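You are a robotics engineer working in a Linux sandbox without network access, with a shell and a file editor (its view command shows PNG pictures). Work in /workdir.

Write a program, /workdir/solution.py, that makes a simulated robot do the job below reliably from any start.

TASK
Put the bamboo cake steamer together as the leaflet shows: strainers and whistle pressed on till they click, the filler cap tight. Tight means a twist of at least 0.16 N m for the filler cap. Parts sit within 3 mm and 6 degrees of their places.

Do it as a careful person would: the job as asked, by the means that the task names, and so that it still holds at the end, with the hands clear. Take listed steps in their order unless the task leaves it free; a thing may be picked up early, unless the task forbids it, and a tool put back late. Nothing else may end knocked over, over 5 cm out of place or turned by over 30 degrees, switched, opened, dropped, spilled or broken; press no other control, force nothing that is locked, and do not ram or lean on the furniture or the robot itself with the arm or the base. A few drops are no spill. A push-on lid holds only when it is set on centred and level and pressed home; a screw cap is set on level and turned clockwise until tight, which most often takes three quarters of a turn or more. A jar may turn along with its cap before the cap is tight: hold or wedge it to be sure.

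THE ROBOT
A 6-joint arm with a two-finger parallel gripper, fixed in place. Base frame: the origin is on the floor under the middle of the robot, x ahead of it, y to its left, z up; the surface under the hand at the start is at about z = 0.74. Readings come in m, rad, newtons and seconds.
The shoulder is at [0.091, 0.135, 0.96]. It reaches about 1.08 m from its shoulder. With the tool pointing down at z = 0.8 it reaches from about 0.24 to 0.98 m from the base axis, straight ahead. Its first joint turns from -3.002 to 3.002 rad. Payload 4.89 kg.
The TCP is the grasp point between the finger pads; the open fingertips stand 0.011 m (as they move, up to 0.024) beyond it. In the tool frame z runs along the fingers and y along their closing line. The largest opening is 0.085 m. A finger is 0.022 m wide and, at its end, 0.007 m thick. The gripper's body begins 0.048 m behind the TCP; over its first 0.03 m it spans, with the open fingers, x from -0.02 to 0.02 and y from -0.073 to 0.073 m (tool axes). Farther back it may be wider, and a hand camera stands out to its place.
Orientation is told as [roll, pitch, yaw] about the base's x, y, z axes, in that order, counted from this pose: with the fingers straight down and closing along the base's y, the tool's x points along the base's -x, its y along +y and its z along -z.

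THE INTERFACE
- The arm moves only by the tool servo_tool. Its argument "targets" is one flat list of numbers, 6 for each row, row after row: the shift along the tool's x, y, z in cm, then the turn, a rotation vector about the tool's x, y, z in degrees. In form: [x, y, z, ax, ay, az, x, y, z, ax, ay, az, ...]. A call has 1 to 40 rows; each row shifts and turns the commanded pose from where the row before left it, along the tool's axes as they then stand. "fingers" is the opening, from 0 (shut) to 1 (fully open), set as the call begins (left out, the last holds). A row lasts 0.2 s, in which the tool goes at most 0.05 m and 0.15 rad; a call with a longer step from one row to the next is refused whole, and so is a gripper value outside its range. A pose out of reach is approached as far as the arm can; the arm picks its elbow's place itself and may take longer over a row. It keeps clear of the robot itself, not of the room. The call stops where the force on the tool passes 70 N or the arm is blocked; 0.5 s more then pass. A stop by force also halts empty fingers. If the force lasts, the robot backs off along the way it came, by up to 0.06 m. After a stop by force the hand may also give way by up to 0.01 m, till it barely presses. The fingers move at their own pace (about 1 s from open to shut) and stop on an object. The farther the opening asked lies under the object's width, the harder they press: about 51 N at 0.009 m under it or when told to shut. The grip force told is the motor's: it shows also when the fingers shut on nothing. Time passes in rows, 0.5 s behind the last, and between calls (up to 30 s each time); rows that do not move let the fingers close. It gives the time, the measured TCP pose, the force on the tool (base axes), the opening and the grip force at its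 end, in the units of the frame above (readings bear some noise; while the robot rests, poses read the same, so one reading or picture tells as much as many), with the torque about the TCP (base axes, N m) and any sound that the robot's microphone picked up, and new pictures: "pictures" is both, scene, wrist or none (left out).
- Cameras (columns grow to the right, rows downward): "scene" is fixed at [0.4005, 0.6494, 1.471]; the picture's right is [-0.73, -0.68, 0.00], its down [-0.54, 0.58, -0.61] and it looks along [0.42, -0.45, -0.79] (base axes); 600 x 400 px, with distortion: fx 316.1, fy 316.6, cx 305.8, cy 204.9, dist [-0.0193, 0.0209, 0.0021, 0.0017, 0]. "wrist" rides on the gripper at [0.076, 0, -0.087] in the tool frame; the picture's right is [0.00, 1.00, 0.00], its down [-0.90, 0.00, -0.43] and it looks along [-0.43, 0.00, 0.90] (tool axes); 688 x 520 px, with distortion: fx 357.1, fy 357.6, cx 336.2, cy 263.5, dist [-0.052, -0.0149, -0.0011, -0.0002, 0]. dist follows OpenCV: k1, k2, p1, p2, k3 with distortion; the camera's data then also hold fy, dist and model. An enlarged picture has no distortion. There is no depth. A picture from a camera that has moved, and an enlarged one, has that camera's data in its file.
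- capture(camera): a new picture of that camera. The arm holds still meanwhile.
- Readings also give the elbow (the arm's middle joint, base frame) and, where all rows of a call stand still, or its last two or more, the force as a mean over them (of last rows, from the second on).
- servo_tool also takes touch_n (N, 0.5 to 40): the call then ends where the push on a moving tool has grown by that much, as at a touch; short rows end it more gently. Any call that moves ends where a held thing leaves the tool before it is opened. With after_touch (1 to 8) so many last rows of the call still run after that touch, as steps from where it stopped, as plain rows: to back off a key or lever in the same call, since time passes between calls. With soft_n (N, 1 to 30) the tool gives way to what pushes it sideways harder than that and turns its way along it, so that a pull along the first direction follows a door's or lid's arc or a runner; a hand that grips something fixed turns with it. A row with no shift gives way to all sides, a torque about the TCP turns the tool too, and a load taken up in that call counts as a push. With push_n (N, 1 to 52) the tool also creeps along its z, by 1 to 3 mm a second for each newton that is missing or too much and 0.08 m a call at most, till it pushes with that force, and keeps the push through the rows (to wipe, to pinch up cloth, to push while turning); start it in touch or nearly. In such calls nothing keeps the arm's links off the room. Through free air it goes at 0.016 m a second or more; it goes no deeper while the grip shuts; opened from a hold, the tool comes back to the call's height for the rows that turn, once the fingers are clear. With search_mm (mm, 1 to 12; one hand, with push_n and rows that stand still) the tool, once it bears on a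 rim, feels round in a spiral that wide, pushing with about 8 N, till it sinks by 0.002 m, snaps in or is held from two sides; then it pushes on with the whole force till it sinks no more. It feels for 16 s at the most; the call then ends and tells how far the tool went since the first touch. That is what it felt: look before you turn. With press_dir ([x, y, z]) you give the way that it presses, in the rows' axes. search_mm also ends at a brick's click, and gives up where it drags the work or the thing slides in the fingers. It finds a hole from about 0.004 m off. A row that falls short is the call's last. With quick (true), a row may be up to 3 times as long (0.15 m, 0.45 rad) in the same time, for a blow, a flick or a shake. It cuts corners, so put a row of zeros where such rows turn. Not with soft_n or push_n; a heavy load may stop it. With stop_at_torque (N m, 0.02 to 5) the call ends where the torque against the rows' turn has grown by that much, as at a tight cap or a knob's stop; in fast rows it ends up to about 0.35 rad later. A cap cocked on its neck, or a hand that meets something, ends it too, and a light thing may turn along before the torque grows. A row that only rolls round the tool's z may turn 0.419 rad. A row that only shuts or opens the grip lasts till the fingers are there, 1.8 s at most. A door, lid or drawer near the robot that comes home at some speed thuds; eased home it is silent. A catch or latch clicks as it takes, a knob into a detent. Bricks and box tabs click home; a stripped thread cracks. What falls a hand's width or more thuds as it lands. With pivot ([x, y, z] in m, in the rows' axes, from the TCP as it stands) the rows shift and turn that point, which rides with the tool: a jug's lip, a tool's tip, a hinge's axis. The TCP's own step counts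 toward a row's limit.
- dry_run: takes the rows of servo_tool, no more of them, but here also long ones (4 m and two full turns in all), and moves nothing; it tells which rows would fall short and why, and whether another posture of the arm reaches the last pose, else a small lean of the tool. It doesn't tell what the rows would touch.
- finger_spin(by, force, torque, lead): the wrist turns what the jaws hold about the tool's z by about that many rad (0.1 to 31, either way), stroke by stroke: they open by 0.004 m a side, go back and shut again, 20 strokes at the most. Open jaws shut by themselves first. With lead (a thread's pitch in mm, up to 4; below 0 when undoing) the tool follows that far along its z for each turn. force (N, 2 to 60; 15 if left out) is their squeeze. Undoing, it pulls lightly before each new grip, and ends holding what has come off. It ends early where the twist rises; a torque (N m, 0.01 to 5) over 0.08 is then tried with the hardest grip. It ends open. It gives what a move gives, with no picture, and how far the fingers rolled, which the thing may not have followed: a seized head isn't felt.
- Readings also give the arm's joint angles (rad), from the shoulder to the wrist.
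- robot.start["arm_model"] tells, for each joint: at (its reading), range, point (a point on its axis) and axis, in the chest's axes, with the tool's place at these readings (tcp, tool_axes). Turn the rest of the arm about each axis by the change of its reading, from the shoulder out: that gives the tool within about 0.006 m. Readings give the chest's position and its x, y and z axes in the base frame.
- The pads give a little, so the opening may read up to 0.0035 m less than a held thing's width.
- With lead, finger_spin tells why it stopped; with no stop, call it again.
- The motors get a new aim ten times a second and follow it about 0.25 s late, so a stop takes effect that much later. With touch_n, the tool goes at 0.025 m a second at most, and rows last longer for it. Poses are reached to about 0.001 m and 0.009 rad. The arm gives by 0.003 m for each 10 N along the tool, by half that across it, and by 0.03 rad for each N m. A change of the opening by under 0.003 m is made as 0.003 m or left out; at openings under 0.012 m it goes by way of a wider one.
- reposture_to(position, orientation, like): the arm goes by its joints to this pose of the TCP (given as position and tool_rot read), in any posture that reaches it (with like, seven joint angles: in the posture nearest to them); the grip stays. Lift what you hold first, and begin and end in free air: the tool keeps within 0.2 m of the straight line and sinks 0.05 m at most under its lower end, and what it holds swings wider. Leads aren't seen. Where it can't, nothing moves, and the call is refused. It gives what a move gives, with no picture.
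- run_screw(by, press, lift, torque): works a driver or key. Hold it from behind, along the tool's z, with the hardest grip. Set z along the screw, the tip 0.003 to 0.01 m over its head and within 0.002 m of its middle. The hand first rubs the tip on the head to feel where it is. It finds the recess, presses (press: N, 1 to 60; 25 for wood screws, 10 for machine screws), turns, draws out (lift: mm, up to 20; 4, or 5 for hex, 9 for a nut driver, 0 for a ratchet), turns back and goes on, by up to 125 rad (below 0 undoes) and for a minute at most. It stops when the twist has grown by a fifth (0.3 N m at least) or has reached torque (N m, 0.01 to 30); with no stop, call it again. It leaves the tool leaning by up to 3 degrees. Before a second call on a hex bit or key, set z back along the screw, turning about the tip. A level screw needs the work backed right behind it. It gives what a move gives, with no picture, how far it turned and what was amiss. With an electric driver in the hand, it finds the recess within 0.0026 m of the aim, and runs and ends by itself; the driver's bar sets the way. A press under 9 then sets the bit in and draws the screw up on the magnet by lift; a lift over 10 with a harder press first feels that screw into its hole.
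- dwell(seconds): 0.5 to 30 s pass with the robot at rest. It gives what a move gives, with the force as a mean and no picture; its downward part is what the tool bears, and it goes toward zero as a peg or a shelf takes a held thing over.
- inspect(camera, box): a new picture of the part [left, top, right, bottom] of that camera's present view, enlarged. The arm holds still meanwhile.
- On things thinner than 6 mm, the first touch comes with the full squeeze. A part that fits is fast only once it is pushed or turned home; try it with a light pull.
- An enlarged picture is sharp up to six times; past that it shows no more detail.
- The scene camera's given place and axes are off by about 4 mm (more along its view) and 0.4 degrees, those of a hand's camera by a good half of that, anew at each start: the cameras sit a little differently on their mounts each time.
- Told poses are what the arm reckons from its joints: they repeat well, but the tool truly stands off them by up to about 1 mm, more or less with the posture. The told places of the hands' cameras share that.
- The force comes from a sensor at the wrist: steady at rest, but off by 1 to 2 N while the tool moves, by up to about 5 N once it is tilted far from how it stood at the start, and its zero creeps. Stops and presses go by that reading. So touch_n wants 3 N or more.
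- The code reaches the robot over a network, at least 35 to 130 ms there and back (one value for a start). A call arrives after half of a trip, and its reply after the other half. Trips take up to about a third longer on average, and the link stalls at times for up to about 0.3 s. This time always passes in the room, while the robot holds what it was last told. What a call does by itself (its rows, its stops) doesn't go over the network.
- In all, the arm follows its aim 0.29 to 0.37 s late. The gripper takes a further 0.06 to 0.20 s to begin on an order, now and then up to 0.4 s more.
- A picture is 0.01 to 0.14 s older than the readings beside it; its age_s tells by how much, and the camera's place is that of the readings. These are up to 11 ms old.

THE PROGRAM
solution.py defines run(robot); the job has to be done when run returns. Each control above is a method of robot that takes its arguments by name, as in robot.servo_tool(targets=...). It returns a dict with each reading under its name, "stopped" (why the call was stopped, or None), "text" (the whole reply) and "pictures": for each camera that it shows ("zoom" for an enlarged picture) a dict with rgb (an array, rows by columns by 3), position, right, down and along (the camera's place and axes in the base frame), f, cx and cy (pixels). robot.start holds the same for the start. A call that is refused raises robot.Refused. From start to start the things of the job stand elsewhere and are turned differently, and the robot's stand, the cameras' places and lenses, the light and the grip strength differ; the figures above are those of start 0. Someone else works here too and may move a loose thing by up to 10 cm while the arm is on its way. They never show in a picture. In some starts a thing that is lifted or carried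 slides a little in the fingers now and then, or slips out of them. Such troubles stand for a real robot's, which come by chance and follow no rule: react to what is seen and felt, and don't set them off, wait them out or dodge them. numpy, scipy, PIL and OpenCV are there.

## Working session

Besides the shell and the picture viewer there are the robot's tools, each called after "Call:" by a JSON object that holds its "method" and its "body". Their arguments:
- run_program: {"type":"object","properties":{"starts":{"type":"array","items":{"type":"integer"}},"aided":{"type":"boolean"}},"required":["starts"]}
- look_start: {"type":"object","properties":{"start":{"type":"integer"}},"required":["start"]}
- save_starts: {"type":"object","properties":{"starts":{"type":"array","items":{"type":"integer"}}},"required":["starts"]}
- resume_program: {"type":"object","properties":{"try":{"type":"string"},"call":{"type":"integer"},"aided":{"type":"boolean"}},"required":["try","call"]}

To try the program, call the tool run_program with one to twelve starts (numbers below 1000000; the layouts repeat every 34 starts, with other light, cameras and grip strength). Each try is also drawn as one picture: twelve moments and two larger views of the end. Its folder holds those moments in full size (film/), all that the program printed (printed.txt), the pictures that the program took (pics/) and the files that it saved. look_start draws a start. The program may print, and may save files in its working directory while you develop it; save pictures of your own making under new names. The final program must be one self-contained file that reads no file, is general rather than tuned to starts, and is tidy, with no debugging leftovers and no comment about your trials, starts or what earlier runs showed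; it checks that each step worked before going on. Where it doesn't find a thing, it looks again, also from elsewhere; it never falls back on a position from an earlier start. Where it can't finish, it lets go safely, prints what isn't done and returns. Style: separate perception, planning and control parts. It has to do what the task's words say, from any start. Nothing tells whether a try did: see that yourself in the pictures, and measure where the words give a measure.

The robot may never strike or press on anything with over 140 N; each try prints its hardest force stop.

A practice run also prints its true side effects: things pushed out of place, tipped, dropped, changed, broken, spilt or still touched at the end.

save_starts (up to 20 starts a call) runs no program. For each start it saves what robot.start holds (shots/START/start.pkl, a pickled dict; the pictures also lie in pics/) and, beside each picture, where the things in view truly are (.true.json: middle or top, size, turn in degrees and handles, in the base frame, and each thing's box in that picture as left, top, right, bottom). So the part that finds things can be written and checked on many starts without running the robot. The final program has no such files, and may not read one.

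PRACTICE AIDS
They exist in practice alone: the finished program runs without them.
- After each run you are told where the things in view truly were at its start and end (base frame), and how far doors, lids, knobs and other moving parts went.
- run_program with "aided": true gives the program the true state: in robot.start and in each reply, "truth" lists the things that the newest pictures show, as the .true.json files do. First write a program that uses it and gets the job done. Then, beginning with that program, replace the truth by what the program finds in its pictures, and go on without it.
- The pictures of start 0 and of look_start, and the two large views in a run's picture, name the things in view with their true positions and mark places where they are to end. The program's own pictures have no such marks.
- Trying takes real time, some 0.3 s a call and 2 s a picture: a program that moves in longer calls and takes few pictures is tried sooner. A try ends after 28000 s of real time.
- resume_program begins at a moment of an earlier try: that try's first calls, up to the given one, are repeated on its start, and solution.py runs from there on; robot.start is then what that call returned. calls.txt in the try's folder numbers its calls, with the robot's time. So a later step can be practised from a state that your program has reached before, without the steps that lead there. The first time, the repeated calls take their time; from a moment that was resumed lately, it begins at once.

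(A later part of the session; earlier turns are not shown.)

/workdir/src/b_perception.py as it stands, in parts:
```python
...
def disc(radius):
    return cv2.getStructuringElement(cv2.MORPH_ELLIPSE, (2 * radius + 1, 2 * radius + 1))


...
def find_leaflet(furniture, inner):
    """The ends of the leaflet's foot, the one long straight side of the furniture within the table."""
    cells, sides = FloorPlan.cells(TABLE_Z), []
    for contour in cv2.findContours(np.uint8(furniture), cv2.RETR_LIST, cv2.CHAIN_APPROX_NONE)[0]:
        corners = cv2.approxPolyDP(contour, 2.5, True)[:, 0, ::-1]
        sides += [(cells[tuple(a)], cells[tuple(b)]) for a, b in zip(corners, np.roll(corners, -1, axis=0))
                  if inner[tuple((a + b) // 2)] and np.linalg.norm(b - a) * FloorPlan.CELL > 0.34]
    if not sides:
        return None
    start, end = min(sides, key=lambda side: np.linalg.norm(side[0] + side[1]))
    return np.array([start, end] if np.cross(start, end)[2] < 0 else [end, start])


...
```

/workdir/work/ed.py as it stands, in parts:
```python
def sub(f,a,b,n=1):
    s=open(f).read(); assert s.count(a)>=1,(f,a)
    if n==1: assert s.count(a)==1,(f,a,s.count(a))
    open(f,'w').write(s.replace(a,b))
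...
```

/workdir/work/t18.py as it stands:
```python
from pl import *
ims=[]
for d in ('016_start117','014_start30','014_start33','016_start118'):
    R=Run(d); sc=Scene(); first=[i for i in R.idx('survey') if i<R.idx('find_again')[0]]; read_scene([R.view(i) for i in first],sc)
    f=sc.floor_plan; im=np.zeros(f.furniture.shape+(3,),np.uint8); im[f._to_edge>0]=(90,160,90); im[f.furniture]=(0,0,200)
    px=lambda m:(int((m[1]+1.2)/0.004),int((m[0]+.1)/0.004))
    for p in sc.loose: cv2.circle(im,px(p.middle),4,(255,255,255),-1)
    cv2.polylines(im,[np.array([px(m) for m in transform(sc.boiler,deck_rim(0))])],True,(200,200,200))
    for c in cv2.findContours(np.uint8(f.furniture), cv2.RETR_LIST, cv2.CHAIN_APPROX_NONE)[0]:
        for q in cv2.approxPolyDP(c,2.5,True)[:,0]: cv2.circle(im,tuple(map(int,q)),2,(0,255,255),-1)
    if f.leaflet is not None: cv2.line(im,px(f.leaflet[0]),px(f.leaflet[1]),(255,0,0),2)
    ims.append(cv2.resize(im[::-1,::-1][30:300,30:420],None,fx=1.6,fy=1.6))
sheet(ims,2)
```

```bash
cd /workdir && cat src/d_control.py src/e_job.py
```

```text
# ======================================================================================
# Control
# ======================================================================================

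MAX_ROWS = 40
FELL_SHORT = "out of reach"


class Arm:
    """Turns poses into servo rows and keeps track of where the arm aims and what it feels."""

    def __init__(self, robot):
        self.robot = robot
        self._note(robot.start)
        self.aim = self.pose
        self.tare()

    def _note(self, reply):
        self.reply = reply
        self.pose = shift(*reply["position"])
        self.pose[:3, :3] = Rotation.from_euler("xyz", reply["tool_rot"]).as_matrix() @ FINGERS_DOWN[:3, :3]
        self.gap = reply["finger_gap"]

    def tare(self):
        """Takes the present force and torque, with the hand free and at rest, for zero."""
        self._force_zero = np.array(self.reply["contact_force"])
        self._torque_zero = np.array(self.reply["moment"])

    @property
    def force(self):
        return self.reply["contact_force"] - self._force_zero

    def twist_about(self, point):
        """The clockwise twist that the hand gives about an upright axis through the point."""
        return (self.reply["moment"] - self._torque_zero + np.cross(self.pose[:3, 3] - point, self.force))[2]

    @property
    def clicked(self):
        return any(sound in str(self.reply.get("heard", "")) for sound in ("snap", "click"))

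    def follow(self, poses, opening=None, rest=0, **options):
        """Goes through the poses, one a row, then rests. Returns why it stopped short, if it did."""
        poses = list(poses)
        poses += [poses[-1] if poses else self.aim] * rest
        if opening is not None:
            options["fingers"] = float(np.clip(opening / MAX_GAP, 0, 1))
        for first in range(0, len(poses), MAX_ROWS):
            chain = np.array([self.aim] + poses[first:first + MAX_ROWS])
            steps = np.linalg.inv(chain[:-1]) @ chain[1:]
            rows = np.hstack([steps[:, :3, 3] * 100, Rotation.from_matrix(steps[:, :3, :3]).as_rotvec() / DEG])
            try:
                self._note(self.robot.servo_tool(targets=rows.round(5).ravel().tolist(), **options))
            except self.robot.Refused as refusal:
                raise Setback(f"a move was refused: {refusal}") from None
            stopped = self.reply["stopped"] or (FELL_SHORT if FELL_SHORT in self.reply["text"] else None)
            self.aim = self.pose if stopped or "push_n" in options else chain[-1]
            if stopped:
                return stopped
        return None

    def slide(self, goal, step=0.02, **options):
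        """Goes straight to the goal, by at most `step` a row."""
        start = self.aim
        swing = Rotation.from_matrix(start[:3, :3].T @ goal[:3, :3]).as_rotvec()
        count = max(int(np.ceil(max(distance(start, goal) / step, np.linalg.norm(swing) / 0.12))), 1)
        shares = np.arange(1, count + 1)[:, None] / count
        poses = np.tile(np.eye(4), (count, 1, 1))
        poses[:, :3, :3] = start[:3, :3] @ Rotation.from_rotvec(shares * swing).as_matrix()
        poses[:, :3, 3] = start[:3, 3] + shares * (goal[:3, 3] - start[:3, 3])
        return self.follow(poses, **options)

    def settle(self, goal):
        """Lets the free hand come to rest, and makes up for what it then still lacks of the goal."""
        for _ in range(4):
            if distance(self.pose, goal) < 1.0 * MM:
                break
            before = self.pose
            self.follow([], rest=1)
            if distance(self.pose, before) < 0.2 * MM:
                self.aim = self.pose
                self.slide(goal, rest=1)
        if distance(self.pose, goal) > 4 * MM or angle_between(self.pose, goal) > 3 * DEG:
            raise Setback("the hand did not arrive")
        self.tare()

    def rise(self, height, **options):
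        return self.slide(shift(z=height) @ self.aim, **options)

    def set_fingers(self, opening):
        self.follow([], opening, rest=1)

    def bear_down(self, newtons, poses=(), rest=3, **options):
        """Pushes straight down with this force, however the tool leans."""
        down = (-UP @ self.aim[:3, :3]).round(4).tolist()
        return self.follow(poses, rest=rest, push_n=newtons, press_dir=down, **options)

    def ease_off(self):
        """Takes the load off whatever the hand bears on."""
        if self.force[2] > 3:
            self.rise(self.force[2] * 0.3 * MM)

    def picture(self):
        return self.robot.capture(camera="wrist")["pictures"]["wrist"]


# ======================================================================================
# The job
# ======================================================================================

TIGHT = 0.24             # N m; half as much again as the job asks for
PATIENCE = 15            # setbacks for each step; a vain search counts as four


class Job:
    def __init__(self, robot):
        self.arm = Arm(robot)
        self.scene = Scene()
        self.kinematics = Kinematics(robot.start)
        self.planner = Planner(self.kinematics, self.scene)
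        self.mount_error = np.eye(4)
        self.load = None     # the part in the hand, with its pose in the tool frame
        self.width = 0.0     # of that part between the pads
        self.sweeps = 0
        self.begun = set()
        self.done = []

    # ---- moving and looking -------------------------------------------------------------

    def travel(self, goal, opening=None):
        for _ in range(3):
            route = self.planner.route(self.arm.aim, goal, max(self.arm.gap, opening or 0), self.load)
            stopped = self.arm.follow(route, opening, rest=2)
            self.check_hold()
            if stopped not in (None, FELL_SHORT):
                raise Setback(f"the hand was stopped on its way: {stopped}")
            if not stopped or distance(self.arm.pose, goal) < 0.01:
                break
        self.arm.settle(goal)

    def lowest_point(self, pose, gap):
        balls = hand_balls(gap)
        return (transform(pose, balls[:, :3])[:, 2] - balls[:, 3]).min()

    def withdraw(self, clear_of):
        """Lifts the hand until all of it is over this height."""
        start = self.kinematics.coordinates(self.arm.aim)
        lift = clear_of + 8 * MM - self.lowest_point(self.arm.aim, self.arm.gap)
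        if lift > 0:
            way = eased(start, start + [0, 0, lift, 0, 0, 0], lift / 0.012)
            self.arm.follow(self.kinematics.poses(self.kinematics.within_reach(way)))

    def look(self):
        return View(self.arm.picture(), self.arm.pose, self.arm.gap, self.mount_error, self.load)

    def look_at(self, target, ranges, like=None, opening=None):
        like = self.arm.aim if like is None else like
        pose = self.planner.viewpoint(target, ranges, like, opening or self.arm.gap, self.load)
        if pose is None:
            raise Setback("there is no place to look from")
        self.travel(pose, opening)
        return self.look()

    def rolled(self, place, roll):
        """The hand upright over this place, with its last joint at the given angle."""
        coordinates = self.kinematics.coordinates(shift(*place) @ FINGERS_DOWN)
        coordinates[5] = roll * DEG
        return self.kinematics.poses(coordinates)

    def go_high(self):
        here = self.kinematics.coordinates(self.arm.aim)
        here[1:] = min(here[1], 0.6), SURVEY_HEIGHT, 0.0, 0.0, np.clip(here[5], -160 * DEG, 160 * DEG)
        self.travel(self.kinematics.poses(here))

    def sweep(self):
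        """Pictures of the whole table, taken along arcs as far as the table is seen to go."""
        self.go_high()
        self.arm.set_fingers(MAX_GAP)
        views = [self.look()]
        self.sweeps += 1
        for pending in self.planner.survey_arcs(stagger=self.sweeps % 2 == 0):
            while True:
                outline = table_outline(views)
                ahead = [i for i, pose in enumerate(pending)
                         if cv2.pointPolygonTest(outline, transform(pose, CAMERA_PLACE[None])[0, :2], True) > -0.1]
                if not ahead:
                    break
                self.travel(pending.pop(min(ahead, key=lambda i: distance(pending[i], self.arm.aim))))
                views.append(self.look())
        return views

    def survey(self):
        """Finds everything anew. The first time, the boiler also shows how the camera truly sits."""
        views = self.sweep()
        read_scene(views, self.scene)
        calibrated = not np.array_equal(self.mount_error, np.eye(4))
        if calibrated and not self.scene.missing():
            return
        deck = self.scene.boiler[:3, 3]
        close = [self.look_at(deck, (reach, 0.4), self.rolled(deck, roll)) for roll, reach in
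                 ((160, 0.30), (80, 0.24), (0, 0.34), (0, 0.22), (-80, 0.24), (-160, 0.24))]
        if not calibrated:
            self.mount_error = calibrate(close, self.scene)
            self.scene.floor_plan = None
            for view in views + close:
                view.pose = view.told @ self.mount_error
        read_scene(views + close, self.scene)

    def review(self, spot):
        """Looks at a place on the boiler and notes which parts are truly on it."""
        stack = [step for step in STEPS if step.spot == spot and step in self.begun]
        believed = [step for step in stack if step in self.scene.mounted]
        top = self.scene.place(spot, max([step.home + step.shape.height for step in believed], default=0.0))[:3, 3]
        found = None
        for like in (self.arm.aim, self.rolled(top, 90), self.rolled(top, -90)):
            view = self.look_at(top, (0.2, 0.25, 0.3), like, opening=0.06)
            self.locate_boiler(view)
            for count in range(len(stack), 0, -1):
                if in_place(view, self.scene, stack[count - 1]):
                    found = max(found or [], stack[:count], key=len)
                    break
            if len(found or []) >= len(believed):
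                break
        found = found or []
        self.scene.mounted = [step for step in self.scene.mounted if step not in stack] + found
        self.done = [step for step in self.done if step in self.scene.mounted]

    def locate_boiler(self, view):
        for span in (5 * MM, 18 * MM):
            boiler, match = fit_boiler(view, self.scene, span)
            if match > 0.3:
                self.scene.boiler = boiler
                return
        raise Setback("the boiler is not where it was")

    def find_again(self, part, from_here=True):
        """The part as it lies now, seen from where the hand is or else from farther off."""
        for ranges, radius in [(None, 0.13)] * from_here + [((0.24, 0.3, 0.36), 0.15), ((0.4, 0.34), 0.22)]:
            view = self.look_at(part.middle, ranges, opening=0.07) if ranges else self.look()
            seen = [other for other in refresh(view, self.scene, part.middle, radius) if other.shape is part.shape]
            unchanged = [other for other in seen if np.linalg.norm(other.middle - part.middle) < 0.02]
            if unchanged or (seen and self.scene.spare(part.shape) >= 0 and part not in self.scene.loose):
                found = min(seen, key=lambda other: np.linalg.norm(other.middle - part.middle))
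                found.pose = right_way_round(view, found, part.pose[:3, 2])
                return found
        raise Setback(f"the {part.shape.name} is not where it was")

    # ---- picking up and putting down ----------------------------------------------------

    def hover_over(self, transfer):
        """The pose straight above the grip at which the hand is clear of all loose parts."""
        lift = max(TRAVEL_FLOOR - self.lowest_point(transfer.pick, transfer.opening), 0.05)
        return shift(z=lift) @ transfer.pick

    def approach(self, part, transfer):
        """Goes over the part for a last look. Returns the part, and the transfer if that still holds."""
        self.travel(self.hover_over(transfer), transfer.opening)
        found = self.find_again(part)
        same = distance(found.pose, part.pose) < 8 * MM and dot(found.pose[:3, 2], part.pose[:3, 2]) > 0.97
        return found, self.planner.adjusted(transfer, found, part.pose) if same else None

    def pick_up(self, part, transfer):
        hover = self.hover_over(transfer)
        if distance(self.arm.aim, hover) < 0.015 and abs(self.arm.gap - transfer.opening) < 4 * MM \
                and np.allclose(self.arm.aim[:3, :3], hover[:3, :3], atol=0.3):
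            self.arm.slide(hover, rest=1)
        else:
            self.travel(hover, transfer.opening)
        if self.arm.slide(transfer.pick, step=5 * MM, touch_n=5, rest=1):
            self.arm.slide(hover)
            raise Setback(f"the hand met something on its way down to the {part.shape.name}")
        held = np.linalg.inv(self.arm.pose) @ part.pose
        self.arm.set_fingers(0.0)
        if abs(self.arm.gap - transfer.grip.width) > 3.5 * MM:
            self.arm.set_fingers(max(transfer.opening, self.arm.gap + 8 * MM))
            self.arm.slide(hover)
            raise Setback(f"the fingers did not close on the {part.shape.name}")
        self.planner.failures.clear()
        self.scene.loose.remove(part)
        planned = np.linalg.inv(transfer.grip.pose)
        off = (Part(part.shape, held).middle - Part(part.shape, planned).middle) * (1, 0, 1)
        self.load, self.width = Part(part.shape, shift(*off) @ planned), transfer.grip.width
        self.arm.slide(hover, step=0.015)
        self.check_hold()

    def holding(self):
        return self.load is not None and abs(self.arm.gap - self.width) < 4 * MM

    def check_hold(self):
        if self.load is not None and not self.holding():
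            name, self.load = self.load.shape.name, None
            raise Setback(f"the {name} has slipped out of the fingers")

    def let_go(self, clear_of):
        self.arm.ease_off()
        self.arm.set_fingers(self.width + 12 * MM)
        self.load = None
        self.withdraw(clear_of)

    def put_down(self, rest, place):
        self.travel(shift(z=TRAVEL_FLOOR - TABLE_Z) @ place)
        self.arm.slide(shift(z=0.035) @ place, rest=1)
        self.arm.slide(shift(z=-6 * MM) @ place, step=1.5 * MM, touch_n=3)
        self.check_hold()
        self.scene.loose.append(Part(self.load.shape, rest))
        self.let_go(TRAVEL_FLOOR)

    def rake(self, part):
        """Draws a part that cannot be gripped where it lies into the open, with the shut fingertips."""
        start, end = self.planner.raking(part)
        self.travel(shift(z=max(TRAVEL_FLOOR - self.lowest_point(start, 0.0), 0.06)) @ start, 0.0)
        self.arm.slide(shift(z=0.04) @ start, touch_n=4, rest=1)
        on_top = self.arm.slide(start, step=1.5 * MM, touch_n=3)
        for step in np.tile((end - start)[:3, 3] / 16, (4, 1)):
            poses = [shift(*count * step) @ self.arm.aim for count in range(1, 5)]
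            stopped = self.arm.bear_down(4, poses, rest=0) if on_top else self.arm.follow(poses, touch_n=8)
            if stopped or np.linalg.norm(self.arm.force[:2]) > 8:
                break
        self.withdraw(TRAVEL_FLOOR)

    def candidates(self, shape):
        """The loose parts of this shape; those that are in the way on the deck, if there are any."""
        for stray in list(self.scene.strays):
            view = self.look_at(stray.middle, (0.22, 0.26, 0.32), opening=0.07)
            self.scene.strays.remove(stray)
            if not any(distance(part.pose, stray.pose) < 0.04 for part in refresh(view, self.scene, stray.middle, 0.1)):
                self.scene.strays.append(stray)
        parts = [part for part in self.scene.loose if part.shape is shape]
        if self.scene.strays and not parts:
            self.rake(self.scene.strays[0])
            raise Setback(f"something that may be the {shape.name} had to be raked into the open")
        if not parts:
            raise Lost(f"no {shape.name} is in sight")
        return [part for part in parts if self.scene.support_under(part.middle) == DECK_Z] or parts

    def fetch(self, step):
        """Takes the handiest part for this step, by way of a free spot if it lies awkwardly.

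        Returns the tool's pose at which the part will be in its place.
        """
        examined, failures = None, self.planner.failures
        for _ in range(12):
            goal = self.scene.place(step.spot, step.home)
            part, transfer, rest = self.planner.next_move(self.candidates(step.shape), goal)
            if transfer and sum(distance(transfer.pick, pose) < 0.04 for pose in failures) < 3:
                failures.append(transfer.pick)  # till it has worked
                part, transfer = self.approach(part, transfer)
                if transfer is None:
                    failures.pop()
                    continue
                self.pick_up(part, transfer)
                if rest is None:
                    return transfer.place
                self.put_down(rest, transfer.place)
            elif part is not examined:
                examined = self.find_again(part, from_here=False)
            else:
                failures.clear()
                self.rake(part)
                raise Setback(f"the {step.shape.name} had to be raked into the open")
        raise Setback(f"the {step.shape.name} could not be brought into a handy place")

    # ---- fitting ------------------------------------------------------------------------

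    def foot_height(self):
        """How high the foot of the held part is over the deck."""
        return (self.arm.pose @ self.load.pose)[2, 3] - DECK_Z

    def slide_on(self, step, place):
        """Sets the held part on its host and lets it down as far as it goes by a light push."""
        for _ in range(3):
            view = self.look_at(self.scene.place(step.spot, step.host.height)[:3, 3], (0.18, 0.21, 0.25, 0.3), place)
            self.load, match = fit_held(view, self.load)
            if match < 0.2:
                raise Setback(f"the {step.shape.name} has shifted in the fingers")
            view.held = [Part(step.shape, view.tool @ self.load.pose)]
            self.locate_boiler(view)
            place = self.planner.placing(self.scene.place(step.spot, step.home), self.load, self.width, place)
            over_rim = shift(z=step.host.height - step.home + 9 * MM) @ place
            self.travel(over_rim)
            self.arm.slide(shift(z=step.entered - step.home - 3 * MM) @ place, step=1.2 * MM, touch_n=4)
            self.check_hold()
            if step.entered + 2.5 * MM < self.foot_height() < step.host.height - 2.5 * MM:
                self.arm.bear_down(10, rest=8)
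            if self.foot_height() > step.entered + 2.5 * MM:
                self.arm.bear_down(9, search_mm=5)
            self.check_hold()
            if self.foot_height() < step.entered + 2.5 * MM:
                return
            self.arm.rise(0.02, step=4 * MM)
        raise Setback(f"the {step} does not slide on")

    def press_home(self, step):
        """Presses on the part's top with the shut fingertips: a lid lightly, the others till they click."""
        top = self.scene.place(step.spot, step.home + step.shape.height)
        press = self.planner.pressing(top)
        self.travel(shift(z=8 * MM) @ press, 0.0)
        touched = self.arm.slide(shift(z=-7 * MM) @ press, step=1.0 * MM, touch_n=4)
        clicked = False
        for newtons in () if not touched else (12,) if step.shape is LID else (14, 27, 40, 52):
            self.arm.bear_down(newtons)
            if clicked := self.arm.clicked:
                break
        proud = self.arm.pose[2, 3] - press[2, 3]
        self.withdraw(top[2, 3] + 0.01)
        if not touched or (not clicked and abs(proud) > 2.5 * MM):
            raise Setback(f"the {step} is not down in its place")
        if not clicked and step.shape is not LID:
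            raise Setback(f"the {step} did not click")

    def takes_the_twist(self, axis):
        """Turns the gripped cap on in small steps, as far as the wrist goes. Returns whether it is tight."""
        for _ in range(12):
            if self.arm.twist_about(axis[:3, 3]) >= TIGHT:
                return True
            onward = axis @ turn("z", -1.5 * DEG) @ np.linalg.inv(axis) @ self.arm.aim
            if not self.kinematics.reachable(self.kinematics.coordinates(onward)) or self.arm.follow([onward], rest=1):
                break
        return False

    def screw_tight(self, step):
        """Turns the cap clockwise, stroke by stroke, until it takes the twist."""
        axis = self.scene.place(step.spot)
        stroke = self.planner.stroke(axis, CAP)
        self.width = 2 * CAP.radius
        opening, height = self.width + 16 * MM, step.entered
        upright = stroke[0, 2, 2] < -0.999
        self.travel(shift(z=0.035) @ stroke[0], opening)
        for _ in range(16):
            poses = shift(z=max(height, 1.5 * MM)) @ stroke
            self.arm.slide(poses[0], step=5 * MM, touch_n=6, rest=1)
            self.arm.tare()
            self.arm.set_fingers(0.0)
            if abs(self.arm.gap - self.width) > 3.5 * MM:
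                raise Setback("the fingers did not close on the filler cap")
            began = self.arm.pose[2, 3]
            stopped = self.arm.bear_down(5, poses[1:], rest=0, stop_at_torque=0.12)
            height -= began - self.arm.pose[2, 3]
            if stopped and self.takes_the_twist(axis):
                self.let_go(DECK_Z + CAP.height + 0.01)
                return
            self.arm.ease_off()
            self.arm.set_fingers(opening)
            now = np.argmin([angle_between(pose, self.arm.aim) for pose in stroke])
            back = (shift(z=max(height, 1.5 * MM) + 2 * MM) @ stroke)[now::-3 if upright else -1]
            self.arm.slide(back[0])
            self.arm.follow(back[1:])
        raise Setback("the filler cap does not get tight")

    def mount(self, step):
        if step not in self.scene.mounted:
            self.begun.add(step)
            self.slide_on(step, self.fetch(step))
            if step.shape is CAP:
                self.arm.bear_down(6)
            self.scene.mounted.append(step)
            self.let_go(DECK_Z + step.entered + step.shape.height)
        if step.shape is CAP:
            self.screw_tight(step)
        elif step.host is not STRAINER:
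            self.press_home(step)
        self.review(step.spot)
        if step not in self.scene.mounted:
            raise Setback(f"the {step} is not seen in its place")
        self.done.append(step)

    # ---- the whole ----------------------------------------------------------------------

    def free_the_hand(self):
        """Sets down what is held, or else opens the fingers, and lifts the hand clear."""
        self.arm.ease_off()
        if self.holding():
            self.put_down(*self.planner.parking(self.load, self.width))
        elif self.arm.gap > 5 * MM:
            self.arm.set_fingers(self.arm.gap + 8 * MM)
        self.load = None
        self.withdraw(TRAVEL_FLOOR)

    def take_stock(self, step):
        """Looks at everything again, also at what may have been knocked off the boiler."""
        self.survey()
        known = set(self.scene.mounted)
        for spot in {step.spot} | {other.spot for other in known if other.host is STRAINER}:
            self.review(spot)
        if known != set(self.scene.mounted):
            self.survey()

    def assemble(self):
        """Takes the steps in their order; after a setback it looks at everything again."""
        setbacks, uncertain = dict.fromkeys(STEPS, 0), False
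        while True:
            step = next((step for step in STEPS if step not in self.done), STEPS[-1])
            try:
                if uncertain:
                    self.free_the_hand()
                    self.take_stock(step)
                    uncertain = False
                elif self.scene.floor_plan is None:
                    self.survey()
                elif step not in self.done:
                    self.mount(step)
                else:
                    for spot in [NECK_SPOT, WHISTLE_SPOT] + ROW_SPOTS:
                        self.review(spot)
                    if len(self.done) == len(STEPS):
                        return
                    raise Setback("a part has come out of its place")
            except Exception as setback:  # whatever went wrong, the way on is to look again
                print(f"{step}: {setback}")
                setbacks[step] += 4 if isinstance(setback, Lost) else 1
                uncertain = True
                if setbacks[step] >= PATIENCE:
                    return

    def run(self):
        self.assemble()
        try:
            self.free_the_hand()
            self.go_high()
        except Exception as setback:
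            print(f"While clearing the hand: {setback}")
        undone = [str(step) for step in STEPS if step not in self.done]
        print("Not done: " + ", ".join(undone) if undone else "The steamer is put together.")


def run(robot):
    Job(robot).run()
```

```bash
cd /workdir/work && cat ed.py && python3 - <<'E'
from ed import *
sub(B,'''    for contour in cv2.findContours(np.uint8(furniture), cv2.RETR_LIST, cv2.CHAIN_APPROX_NONE)[0]:
''','''    whole = cv2.morphologyEx(np.uint8(furniture), cv2.MORPH_CLOSE, disc(5))
    for contour in cv2.findContours(whole, cv2.RETR_LIST, cv2.CHAIN_APPROX_NONE)[0]:
''')
E
cd .. && cat build.sh && head -30 work/pl.py && ./build.sh dev && cd work && time python3 t18.py
```

```text
def sub(f,a,b,n=1):
    s=open(f).read(); assert s.count(a)>=1,(f,a)
    if n==1: assert s.count(a)==1,(f,a,s.count(a))
    open(f,'w').write(s.replace(a,b))
def between(f,a,b,new):
    s=open(f).read(); assert s.count(a)==1,(f,a,s.count(a)); i=s.index(a); j=s.index(b,i+1); open(f,'w').write(s[:i]+new+s[j:])
A,B,C,D,J,Z=['/workdir/src/%s.py'%n for n in ('a_model','b_perception','c_planning','d_control','e_job','z_dev')]
#!/bin/bash
# build.sh final | dev | survey | ...
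cd /workdir
cat src/a_model.py src/b_perception.py src/c_planning.py src/d_control.py src/e_job.py > solution.py
if [ "$1" != final ]; then echo "MODE = '$1'" >> solution.py; cat src/z_dev.py >> solution.py; fi
python3 -c "import solution" && wc -l solution.py; rm -f log.txt
# offline access to recorded runs
import sys,time,glob,json,pickle,os
sys.path.insert(0,'/workdir/work')
import lib
exec(''.join(open('/workdir/src/%s.py'%n).read() for n in ('a_model','b_perception','c_planning')))
np.set_printoptions(precision=4,suppress=True,linewidth=170)
NAMES={s.name:s for s in KIT}
class Run:
    def __init__(s,d):
        s.d='/workdir/runs/'+d; s.rec=pickle.load(open(s.d+'/rec.pkl','rb'))
        s.files=sorted(f for f in glob.glob(s.d+'/pics/*.png') if not os.path.basename(f).startswith('000'))
        s.files.sort(key=lambda f:int(os.path.basename(f).split('_')[0]))
        assert len(s.files)==len(s.rec),(len(s.files),len(s.rec))
        s.err=np.eye(4)
        s.err=np.load(s.d+'/err.npy') if os.path.exists(s.d+'/err.npy') else s.rec[-1]['err']
    def view(s,i,err=None):
        r=s.rec[i]; return View(lib.load(s.files[i]),r['tool'],r['gap'],s.err if err is None else err,s.load(i))
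    def idx(s,key): return [i for i,r in enumerate(s.rec) if key in r['where']]
    def boiler(s,i):
        for j in list(range(i,-1,-1))+list(range(i,len(s.rec))):
            for t in s.rec[j]['truth'] or []:
                if t['name']=='putu boiler': return shift(t['centre'][0],t['centre'][1],DECK_Z)@turn('z',t['yaw']*DEG)
    def parts(s,i): return [Part(NAMES[t['name']],true_pose(t)) for t in s.rec[i]['truth'] if t['name'] in NAMES]
    def scene(s,i):
        r=s.rec[i]; return Scene(r['boiler'] if r['boiler'] is not None else s.boiler(i),None,[Part(NAMES[n],p) for n,p in r['loose']],[STEPS[k] for k in r['mounted']])
    def load(s,i):
        l=s.rec[i]['load']; return None if l is None else Part(NAMES[l[0]],l[1])
def true_pose(t):
    s=NAMES[t['name']]
    return shift(*t['centre'])@turn('z',t['yaw']*DEG)@turn('y',t['tilt']*DEG)@shift(z=-s.height/2)
2099 solution.py
real	1m22.727s
user	1m32.770s
sys	0m0.595s
```

View /workdir/work/a.png

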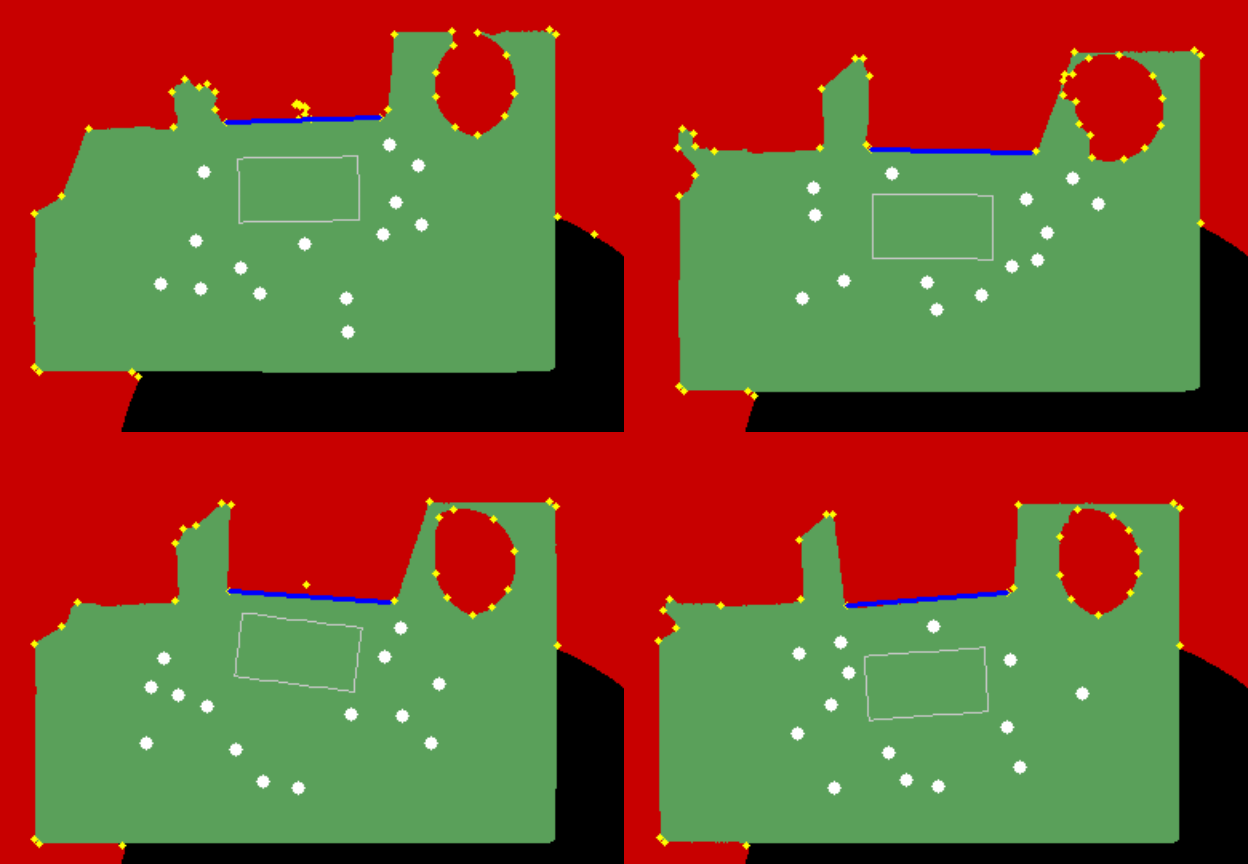

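```bash
cd /workdir && ./build.sh final && awk 'length>120' solution.py | wc -l
```

```text
1967 solution.py
0
```

Call:
{"method": "run_program", "body": {"starts": [138,146,147,148,149,150,151,152,153,154], "aided": false}}

```text
start 138: the program ran to its end; ended at 1089 s after 510 calls; force stops 0; side effects: none; picture: runs/017_start138/film.png
truly, at the start (base frame, m): putu boiler middle [0.646, 0.46, 0.779], turned 3.0 degrees; short bamboo tube middle [0.679, 0.609, 0.768], turned 86.0 degrees; tube lid middle [0.613, 0.757, 0.755], turned 21.0 degrees; short bamboo tube middle [0.771, 0.315, 0.768], turned 128.0 degrees; tube lid middle [0.525, 0.598, 0.755], turned 116.0 degrees; tall bamboo tube middle [0.765, 0.603, 0.78], turned 143.0 degrees; tube lid middle [0.534, 0.747, 0.755], turned -145.0 degrees; tall bamboo tube middle [0.601, 0.245, 0.78], turned 180.0 degrees; tube lid middle [0.492, 0.115, 0.755], turned 80.0 degrees; brass strainer middle [0.546, 0.658, 0.75], turned 0.0 degrees; brass strainer middle [0.69, 0.27, 0.75], turned -27.0 degrees; brass strainer middle [0.49, 0.323, 0.75], turned 43.0 degrees; brass strainer middle [0.788, 0.042, 0.75], turned -108.0 degrees; filler cap middle [0.631, 0.675, 0.749], turned 36.0 degrees; steam whistle middle [0.757, 0.223, 0.751], turned 179.0 degrees
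truly, at the end (base frame, m): putu boiler middle [0.646, 0.46, 0.779], turned 3.0 degrees; short bamboo tube middle [0.613, 0.423, 0.834], turned 134.0 degrees; tube lid middle [0.753, 0.429, 0.893], turned -21.0 degrees; short bamboo tube middle [0.543, 0.42, 0.834], turned 78.0 degrees; tube lid middle [0.614, 0.423, 0.869], turned 28.0 degrees; tall bamboo tube middle [0.753, 0.429, 0.846], turned -124.0 degrees; tube lid middle [0.684, 0.426, 0.893], turned 172.0 degrees; tall bamboo tube middle [0.683, 0.427, 0.846], turned 175.0 degrees; tube lid middle [0.544, 0.42, 0.869], turned 82.0 degrees; filler cap middle [0.574, 0.502, 0.816], turned -28.0 degrees; steam whistle middle [0.714, 0.508, 0.829], turned -50.0 degrees; steamer leaflet middle [0.932, 0.299, 0.873], turned -92.0 degrees
steam whistle: the steam whistle has slipped out of the fingers
tube lid 3: the fingers did not close on the tube lid
The steamer is put together.

start 146: the program ran to its end; ended at 1084 s after 493 calls; force stops 0; side effects: none; picture: runs/017_start146/film.png
truly, at the start (base frame, m): putu boiler middle [0.873, 0.299, 0.779], turned -105.0 degrees; short bamboo tube middle [0.636, 0.411, 0.768], turned -138.0 degrees; tube lid middle [0.753, 0.513, 0.755], turned 162.0 degrees; short bamboo tube middle [0.698, -0.011, 0.768], turned 60.0 degrees; tube lid middle [0.575, 0.128, 0.755], turned 146.0 degrees; tall bamboo tube middle [0.743, 0.608, 0.78], turned 50.0 degrees; tube lid middle [0.705, 0.283, 0.755], turned -138.0 degrees; tall bamboo tube middle [1.008, 0.031, 0.78], turned 107.0 degrees; tube lid middle [0.717, 0.203, 0.755], turned 0.0 degrees; brass strainer middle [0.635, 0.515, 0.75], turned 28.0 degrees; brass strainer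 middle [0.831, 0.008, 0.75], turned 91.0 degrees; brass strainer middle [0.901, 0.593, 0.75], turned 79.0 degrees; brass strainer middle [0.942, 0.098, 0.75], turned -108.0 degrees; filler cap middle [0.65, 0.581, 0.749], turned 115.0 degrees; steam whistle middle [0.684, 0.135, 0.751], turned 99.0 degrees
truly, at the end (base frame, m): putu boiler middle [0.873, 0.299, 0.779], turned -105.0 degrees; short bamboo tube middle [0.848, 0.342, 0.834], turned -95.0 degrees; tube lid middle [0.847, 0.342, 0.869], turned -137.0 degrees; short bamboo tube middle [0.866, 0.409, 0.834], turned 128.0 degrees; tube lid middle [0.865, 0.409, 0.869], turned 10.0 degrees; tall bamboo tube middle [0.83, 0.274, 0.846], turned -115.0 degrees; tube lid middle [0.829, 0.274, 0.893], turned -26.0 degrees; tall bamboo tube middle [0.812, 0.206, 0.846], turned 179.0 degrees; tube lid middle [0.812, 0.207, 0.893], turned 106.0 degrees; filler cap middle [0.934, 0.355, 0.816], turned 87.0 degrees; steam whistle middle [0.899, 0.219, 0.829], turned -178.0 degrees
The steamer is put together.

start 147: the program ran to its end; ended at 1046 s after 454 calls; force stops 0; side effects: none; picture: runs/017_start147/film.png
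truly, at the start (base frame, m): putu boiler middle [0.854, 0.267, 0.779], turned 103.0 degrees; short bamboo tube middle [0.883, 0.606, 0.768], turned 33.0 degrees; tube lid middle [0.525, 0.44, 0.755], turned 82.0 degrees; short bamboo tube middle [0.589, 0.313, 0.768], turned -110.0 degrees; tube lid middle [0.57, 0.222, 0.755], turned -149.0 degrees; tall bamboo tube middle [0.882, 0.49, 0.78], turned 10.0 degrees; tube lid middle [0.702, 0.372, 0.755], turned 4.0 degrees; tall bamboo tube middle [0.77, 0.469, 0.78], turned -90.0 degrees; tube lid middle [0.882, 0.044, 0.755], turned 5.0 degrees; brass strainer middle [0.729, 0.532, 0.75], turned -108.0 degrees; brass strainer middle [0.758, -0.004, 0.75], turned 101.0 degrees; brass strainer middle [0.681, 0.432, 0.75], turned -107.0 degrees; brass strainer middle [0.49, 0.12, 0.75], turned -130.0 degrees; filler cap middle [0.68, 0.591, 0.749], turned -42.0 degrees; steam whistle middle [0.614, -0.018, 0.751], turned -176.0 degrees
truly, at the end (base frame, m): putu boiler middle [0.853, 0.267, 0.779], turned 103.0 degrees; short bamboo tube middle [0.896, 0.241, 0.834], turned -83.0 degrees; tube lid middle [0.911, 0.173, 0.869], turned -25.0 degrees; short bamboo tube middle [0.912, 0.173, 0.834], turned 149.0 degrees; tube lid middle [0.896, 0.241, 0.869], turned 124.0 degrees; tall bamboo tube middle [0.864, 0.378, 0.846], turned 37.0 degrees; tube lid middle [0.865, 0.378, 0.893], turned -121.0 degrees; tall bamboo tube middle [0.88, 0.309, 0.846], turned 132.0 degrees; tube lid middle [0.881, 0.309, 0.893], turned 70.0 degrees; filler cap middle [0.825, 0.189, 0.816], turned 9.0 degrees; steam whistle middle [0.794, 0.325, 0.829], turned 132.0 degrees
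brass strainer 1: the brass strainer has slipped out of the fingers
The steamer is put together.

start 148: the program ran to its end; ended at 894 s after 406 calls; force stops 0; side effects: none; picture: runs/017_start148/film.png
truly, at the start (base frame, m): putu boiler middle [0.703, 0.38, 0.779], turned -93.0 degrees; short bamboo tube middle [0.697, 0.828, 0.768], turned 86.0 degrees; tube lid middle [0.477, 0.497, 0.755], turned -1.0 degrees; short bamboo tube middle [0.582, 0.173, 0.768], turned -84.0 degrees; tube lid middle [0.581, 0.101, 0.755], turned -60.0 degrees; tall bamboo tube middle [0.406, 0.482, 0.78], turned 179.0 degrees; tube lid middle [0.394, 0.551, 0.755], turned 132.0 degrees; tall bamboo tube middle [0.47, 0.146, 0.78], turned 108.0 degrees; tube lid middle [0.743, 0.036, 0.755], turned -3.0 degrees; brass strainer middle [0.625, 0.604, 0.75], turned -125.0 degrees; brass strainer middle [0.48, 0.266, 0.75], turned 156.0 degrees; brass strainer middle [0.66, 0.7, 0.75], turned 179.0 degrees; brass strainer middle [0.352, 0.287, 0.75], turned -163.0 degrees; filler cap middle [0.551, 0.515, 0.749], turned -114.0 degrees; steam whistle middle [0.616, 0.009, 0.751], turned -48.0 degrees; flour basin middle [0.94, -0.05, 0.781], turned -90.0 degrees
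truly, at the end (base frame, m): putu boiler middle [0.703, 0.38, 0.779], turned -93.0 degrees; short bamboo tube middle [0.669, 0.418, 0.834], turned 105.0 degrees; tube lid middle [0.666, 0.348, 0.893], turned 48.0 degrees; short bamboo tube middle [0.674, 0.487, 0.834], turned -41.0 degrees; tube lid middle [0.674, 0.487, 0.869], turned 27.0 degrees; tall bamboo tube middle [0.662, 0.278, 0.846], turned -140.0 degrees; tube lid middle [0.663, 0.278, 0.893], turned 174.0 degrees; tall bamboo tube middle [0.666, 0.348, 0.846], turned -167.0 degrees; tube lid middle [0.67, 0.418, 0.869], turned 92.0 degrees; filler cap middle [0.751, 0.448, 0.816], turned -100.0 degrees; steam whistle middle [0.744, 0.308, 0.829], turned -170.0 degrees; steamer leaflet middle [0.965, 0.42, 0.873], turned -91.0 degrees
The steamer is put together.

start 149: the program ran to its end; ended at 965 s after 433 calls; force stops 0; side effects: none; picture: runs/017_start149/film.png
truly, at the start (base frame, m): putu boiler middle [0.776, 0.439, 0.779], turned 96.0 degrees; short bamboo tube middle [0.828, 0.662, 0.768], turned -19.0 degrees; tube lid middle [0.535, 0.507, 0.755], turned 18.0 degrees; short bamboo tube middle [0.614, 0.552, 0.768], turned -9.0 degrees; tube lid middle [0.435, 0.528, 0.755], turned 26.0 degrees; tall bamboo tube middle [0.683, 0.787, 0.78], turned 163.0 degrees; tube lid middle [0.525, 0.421, 0.755], turned 24.0 degrees; tall bamboo tube middle [0.841, 0.208, 0.78], turned -50.0 degrees; tube lid middle [0.431, 0.377, 0.755], turned 26.0 degrees; brass strainer middle [0.51, 0.734, 0.75], turned -65.0 degrees; brass strainer middle [0.62, 0.334, 0.75], turned 176.0 degrees; brass strainer middle [0.585, 0.614, 0.75], turned 148.0 degrees; brass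 strainer middle [0.632, 0.1, 0.75], turned 100.0 degrees; filler cap middle [0.58, 0.722, 0.749], turned 155.0 degrees; steam whistle middle [0.579, 0.23, 0.751], turned -155.0 degrees
truly, at the end (base frame, m): putu boiler middle [0.776, 0.438, 0.779], turned 97.0 degrees; short bamboo tube middle [0.815, 0.408, 0.834], turned 25.0 degrees; tube lid middle [0.8, 0.548, 0.893], turned -133.0 degrees; short bamboo tube middle [0.823, 0.339, 0.834], turned -76.0 degrees; tube lid middle [0.816, 0.407, 0.869], turned 85.0 degrees; tall bamboo tube middle [0.799, 0.547, 0.846], turned -160.0 degrees; tube lid middle [0.808, 0.478, 0.893], turned -141.0 degrees; tall bamboo tube middle [0.807, 0.478, 0.846], turned 136.0 degrees; tube lid middle [0.824, 0.338, 0.869], turned 92.0 degrees; filler cap middle [0.739, 0.364, 0.816], turned -180.0 degrees; steam whistle middle [0.723, 0.503, 0.829], turned -61.0 degrees
The steamer is put together.

start 150: the program ran to its end; ended at 1022 s after 471 calls; force stops 0; side effects: none; picture: runs/017_start150/film.png
truly, at the start (base frame, m): putu boiler middle [0.699, 0.384, 0.779], turned -98.0 degrees; short bamboo tube middle [0.8, 0.693, 0.768], turned 26.0 degrees; tube lid middle [0.476, 0.426, 0.755], turned 26.0 degrees; short bamboo tube middle [0.555, 0.256, 0.768], turned -178.0 degrees; tube lid middle [0.854, 0.307, 0.755], turned 119.0 degrees; tall bamboo tube middle [0.526, 0.341, 0.78], turned -155.0 degrees; tube lid middle [0.496, 0.603, 0.755], turned -138.0 degrees; tall bamboo tube middle [0.659, -0.095, 0.78], turned -132.0 degrees; tube lid middle [0.447, 0.235, 0.755], turned -102.0 degrees; brass strainer middle [0.399, 0.495, 0.75], turned 35.0 degrees; brass strainer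 middle [0.485, 0.07, 0.75], turned -80.0 degrees; brass strainer middle [0.846, 0.605, 0.75], turned -35.0 degrees; brass strainer middle [0.621, 0.095, 0.75], turned 14.0 degrees; filler cap middle [0.701, 0.695, 0.749], turned -132.0 degrees; steam whistle middle [0.576, 0.172, 0.751], turned 178.0 degrees
truly, at the end (base frame, m): putu boiler middle [0.699, 0.384, 0.779], turned -98.0 degrees; short bamboo tube middle [0.67, 0.424, 0.834], turned -94.0 degrees; tube lid middle [0.661, 0.355, 0.893], turned 78.0 degrees; short bamboo tube middle [0.68, 0.493, 0.834], turned -51.0 degrees; tube lid middle [0.651, 0.286, 0.893], turned -113.0 degrees; tall bamboo tube middle [0.65, 0.285, 0.846], turned -92.0 degrees; tube lid middle [0.671, 0.424, 0.869], turned -102.0 degrees; tall bamboo tube middle [0.66, 0.355, 0.846], turned -27.0 degrees; tube lid middle [0.681, 0.493, 0.869], turned -31.0 degrees; filler cap middle [0.754, 0.447, 0.816], turned -19.0 degrees; steam whistle middle [0.734, 0.308, 0.829], turned -52.0 degrees; steamer leaflet middle [1.006, 0.298, 0.873], turned -89.0 degrees
brass strainer 3: the brass strainer has slipped out of the fingers
The steamer is put together.

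start 151: the program ran to its end; ended at 936 s after 401 calls; force stops 0; side effects: none; picture: runs/017_start151/film.png
truly, at the start (base frame, m): putu boiler middle [0.807, 0.333, 0.779], turned -89.0 degrees; short bamboo tube middle [0.56, 0.577, 0.768], turned 103.0 degrees; tube lid middle [0.547, 0.428, 0.755], turned -175.0 degrees; short bamboo tube middle [0.717, 0.025, 0.768], turned 178.0 degrees; tube lid middle [0.773, 0.093, 0.755], turned -150.0 degrees; tall bamboo tube middle [0.572, 0.679, 0.78], turned -106.0 degrees; tube lid middle [0.612, 0.479, 0.755], turned 92.0 degrees; tall bamboo tube middle [0.694, 0.123, 0.78], turned 119.0 degrees; tube lid middle [0.533, 0.213, 0.755], turned 19.0 degrees; brass strainer middle [0.68, 0.59, 0.75], turned 1.0 degrees; brass strainer middle [0.867, 0.032, 0.75], turned 179.0 degrees; brass strainer middle [0.668, 0.317, 0.75], turned 21.0 degrees; brass strainer middle [0.92, 0.106, 0.75], turned 9.0 degrees; filler cap middle [0.851, 0.567, 0.749], turned -130.0 degrees; steam whistle middle [0.45, 0.212, 0.751], turned 143.0 degrees
truly, at the end (base frame, m): putu boiler middle [0.807, 0.333, 0.779], turned -89.0 degrees; short bamboo tube middle [0.772, 0.438, 0.834], turned -15.0 degrees; tube lid middle [0.773, 0.367, 0.869], turned -115.0 degrees; short bamboo tube middle [0.773, 0.367, 0.834], turned -167.0 degrees; tube lid middle [0.775, 0.227, 0.893], turned -15.0 degrees; tall bamboo tube middle [0.773, 0.297, 0.846], turned -59.0 degrees; tube lid middle [0.774, 0.297, 0.893], turned 152.0 degrees; tall bamboo tube middle [0.774, 0.227, 0.846], turned 172.0 degrees; tube lid middle [0.772, 0.437, 0.869], turned 103.0 degrees; filler cap middle [0.851, 0.403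, 0.816], turned 133.0 degrees; steam whistle middle [0.853, 0.263, 0.829], turned -176.0 degrees
The steamer is put together.

start 152: the program ran to its end; ended at 994 s after 436 calls; force stops 0; side effects: none; picture: runs/017_start152/film.png
truly, at the start (base frame, m): putu boiler middle [0.65, 0.325, 0.779], turned -86.0 degrees; short bamboo tube middle [0.411, 0.374, 0.768], turned -158.0 degrees; tube lid middle [0.39, 0.555, 0.755], turned 43.0 degrees; short bamboo tube middle [0.395, 0.294, 0.768], turned -25.0 degrees; tube lid middle [0.526, 0.647, 0.755], turned 174.0 degrees; tall bamboo tube middle [0.599, 0.561, 0.78], turned 95.0 degrees; tube lid middle [0.753, 0.54, 0.755], turned -107.0 degrees; tall bamboo tube middle [0.629, -0.066, 0.78], turned 160.0 degrees; tube lid middle [0.441, 0.09, 0.755], turned 103.0 degrees; brass strainer middle [0.678, 0.521, 0.75], turned -21.0 degrees; brass strainer middle [0.542, 0.124, 0.75], turned -153.0 degrees; brass strainer middle [0.476, 0.416, 0.75], turned -169.0 degrees; brass strainer middle [0.711, 0.116, 0.75], turned -7.0 degrees; filler cap middle [0.726, 0.644, 0.749], turned -46.0 degrees; steam whistle middle [0.791, 0.307, 0.751], turned 15.0 degrees
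truly, at the end (base frame, m): putu boiler middle [0.651, 0.324, 0.779], turned -86.0 degrees; short bamboo tube middle [0.61, 0.427, 0.834], turned 77.0 degrees; tube lid middle [0.62, 0.287, 0.893], turned 91.0 degrees; short bamboo tube middle [0.615, 0.357, 0.834], turned 42.0 degrees; tube lid middle [0.61, 0.427, 0.869], turned -130.0 degrees; tall bamboo tube middle [0.624, 0.217, 0.846], turned 123.0 degrees; tube lid middle [0.624, 0.217, 0.893], turned -50.0 degrees; tall bamboo tube middle [0.619, 0.287, 0.846], turned -84.0 degrees; tube lid middle [0.615, 0.357, 0.869], turned -157.0 degrees; filler cap middle [0.691, 0.397, 0.816], turned 112.0 degrees; steam whistle middle [0.701, 0.258, 0.829], turned 179.0 degrees; steamer leaflet middle [0.951, 0.324, 0.873], turned -84.0 degrees
The steamer is put together.

start 153: the program ran to its end; ended at 1231 s after 572 calls; force stops 0; side effects: none; picture: runs/017_start153/film.png
truly, at the start (base frame, m): putu boiler middle [0.763, 0.29, 0.779], turned -90.0 degrees; short bamboo tube middle [0.903, 0.376, 0.768], turned 99.0 degrees; tube lid middle [0.623, 0.35, 0.755], turned -177.0 degrees; short bamboo tube middle [0.642, 0.077, 0.768], turned -53.0 degrees; tube lid middle [0.699, -0.01, 0.755], turned 30.0 degrees; tall bamboo tube middle [0.714, 0.499, 0.78], turned 29.0 degrees; tube lid middle [0.521, 0.197, 0.755], turned 87.0 degrees; tall bamboo tube middle [0.617, 0.192, 0.78], turned -173.0 degrees; tube lid middle [0.591, -0.011, 0.755], turned 38.0 degrees; brass strainer middle [0.789, 0.629, 0.75], turned 15.0 degrees; brass strainer middle [0.854, -0.118, 0.75], turned 30.0 degrees; brass strainer middle [0.596, 0.467, 0.75], turned -83.0 degrees; brass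 strainer middle [0.804, 0.037, 0.75], turned -11.0 degrees; filler cap middle [0.826, 0.558, 0.749], turned 34.0 degrees; steam whistle middle [0.572, 0.266, 0.751], turned -132.0 degrees
truly, at the end (base frame, m): putu boiler middle [0.763, 0.29, 0.779], turned -90.0 degrees; short bamboo tube middle [0.727, 0.325, 0.834], turned 2.0 degrees; tube lid middle [0.728, 0.185, 0.893], turned -73.0 degrees; short bamboo tube middle [0.728, 0.395, 0.834], turned 166.0 degrees; tube lid middle [0.728, 0.256, 0.893], turned 135.0 degrees; tall bamboo tube middle [0.728, 0.185, 0.846], turned 22.0 degrees; tube lid middle [0.728, 0.396, 0.869], turned 167.0 degrees; tall bamboo tube middle [0.728, 0.256, 0.846], turned -83.0 degrees; tube lid middle [0.727, 0.325, 0.869], turned 142.0 degrees; filler cap middle [0.808, 0.36, 0.816], turned 111.0 degrees; steam whistle middle [0.808, 0.22, 0.829], turned -74.0 degrees
brass strainer 2: the brass strainer has slipped out of the fingers
brass strainer 3: the fingers did not close on the brass strainer
short bamboo tube 1: the short bamboo tube has slipped out of the fingers
The steamer is put together.

start 154: the program ran to its end; ended at 943 s after 423 calls; force stops 0; side effects: none; picture: runs/017_start154/film.png
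truly, at the start (base frame, m): putu boiler middle [0.659, 0.481, 0.779], turned -91.0 degrees; short bamboo tube middle [0.651, 0.679, 0.768], turned 41.0 degrees; tube lid middle [0.619, 0.89, 0.755], turned 104.0 degrees; short bamboo tube middle [0.529, 0.532, 0.768], turned -80.0 degrees; tube lid middle [0.458, 0.456, 0.755], turned -14.0 degrees; tall bamboo tube middle [0.593, 0.753, 0.78], turned 166.0 degrees; tube lid middle [0.401, 0.549, 0.755], turned -18.0 degrees; tall bamboo tube middle [0.481, 0.342, 0.78], turned -165.0 degrees; tube lid middle [0.653, 0.185, 0.755], turned -51.0 degrees; brass strainer middle [0.493, 0.625, 0.75], turned -18.0 degrees; brass strainer middle [0.795, 0.179, 0.75], turned -175.0 degrees; brass strainer middle [0.367, 0.697, 0.75], turned 99.0 degrees; brass strainer middle [0.449, 0.247, 0.75], turned -28.0 degrees; filler cap middle [0.676, 0.788, 0.749], turned 6.0 degrees; steam whistle middle [0.529, 0.272, 0.751], turned -33.0 degrees
truly, at the end (base frame, m): putu boiler middle [0.659, 0.481, 0.779], turned -91.0 degrees; short bamboo tube middle [0.625, 0.517, 0.834], turned -164.0 degrees; tube lid middle [0.622, 0.377, 0.893], turned 171.0 degrees; short bamboo tube middle [0.627, 0.587, 0.834], turned 33.0 degrees; tube lid middle [0.624, 0.447, 0.893], turned 38.0 degrees; tall bamboo tube middle [0.622, 0.378, 0.846], turned 15.0 degrees; tube lid middle [0.625, 0.517, 0.869], turned 26.0 degrees; tall bamboo tube middle [0.623, 0.447, 0.846], turned -99.0 degrees; tube lid middle [0.627, 0.587, 0.869], turned 30.0 degrees; filler cap middle [0.705, 0.55, 0.816], turned -8.0 degrees; steam whistle middle [0.702, 0.41, 0.829], turned -114.0 degrees
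The steamer is put together.
```

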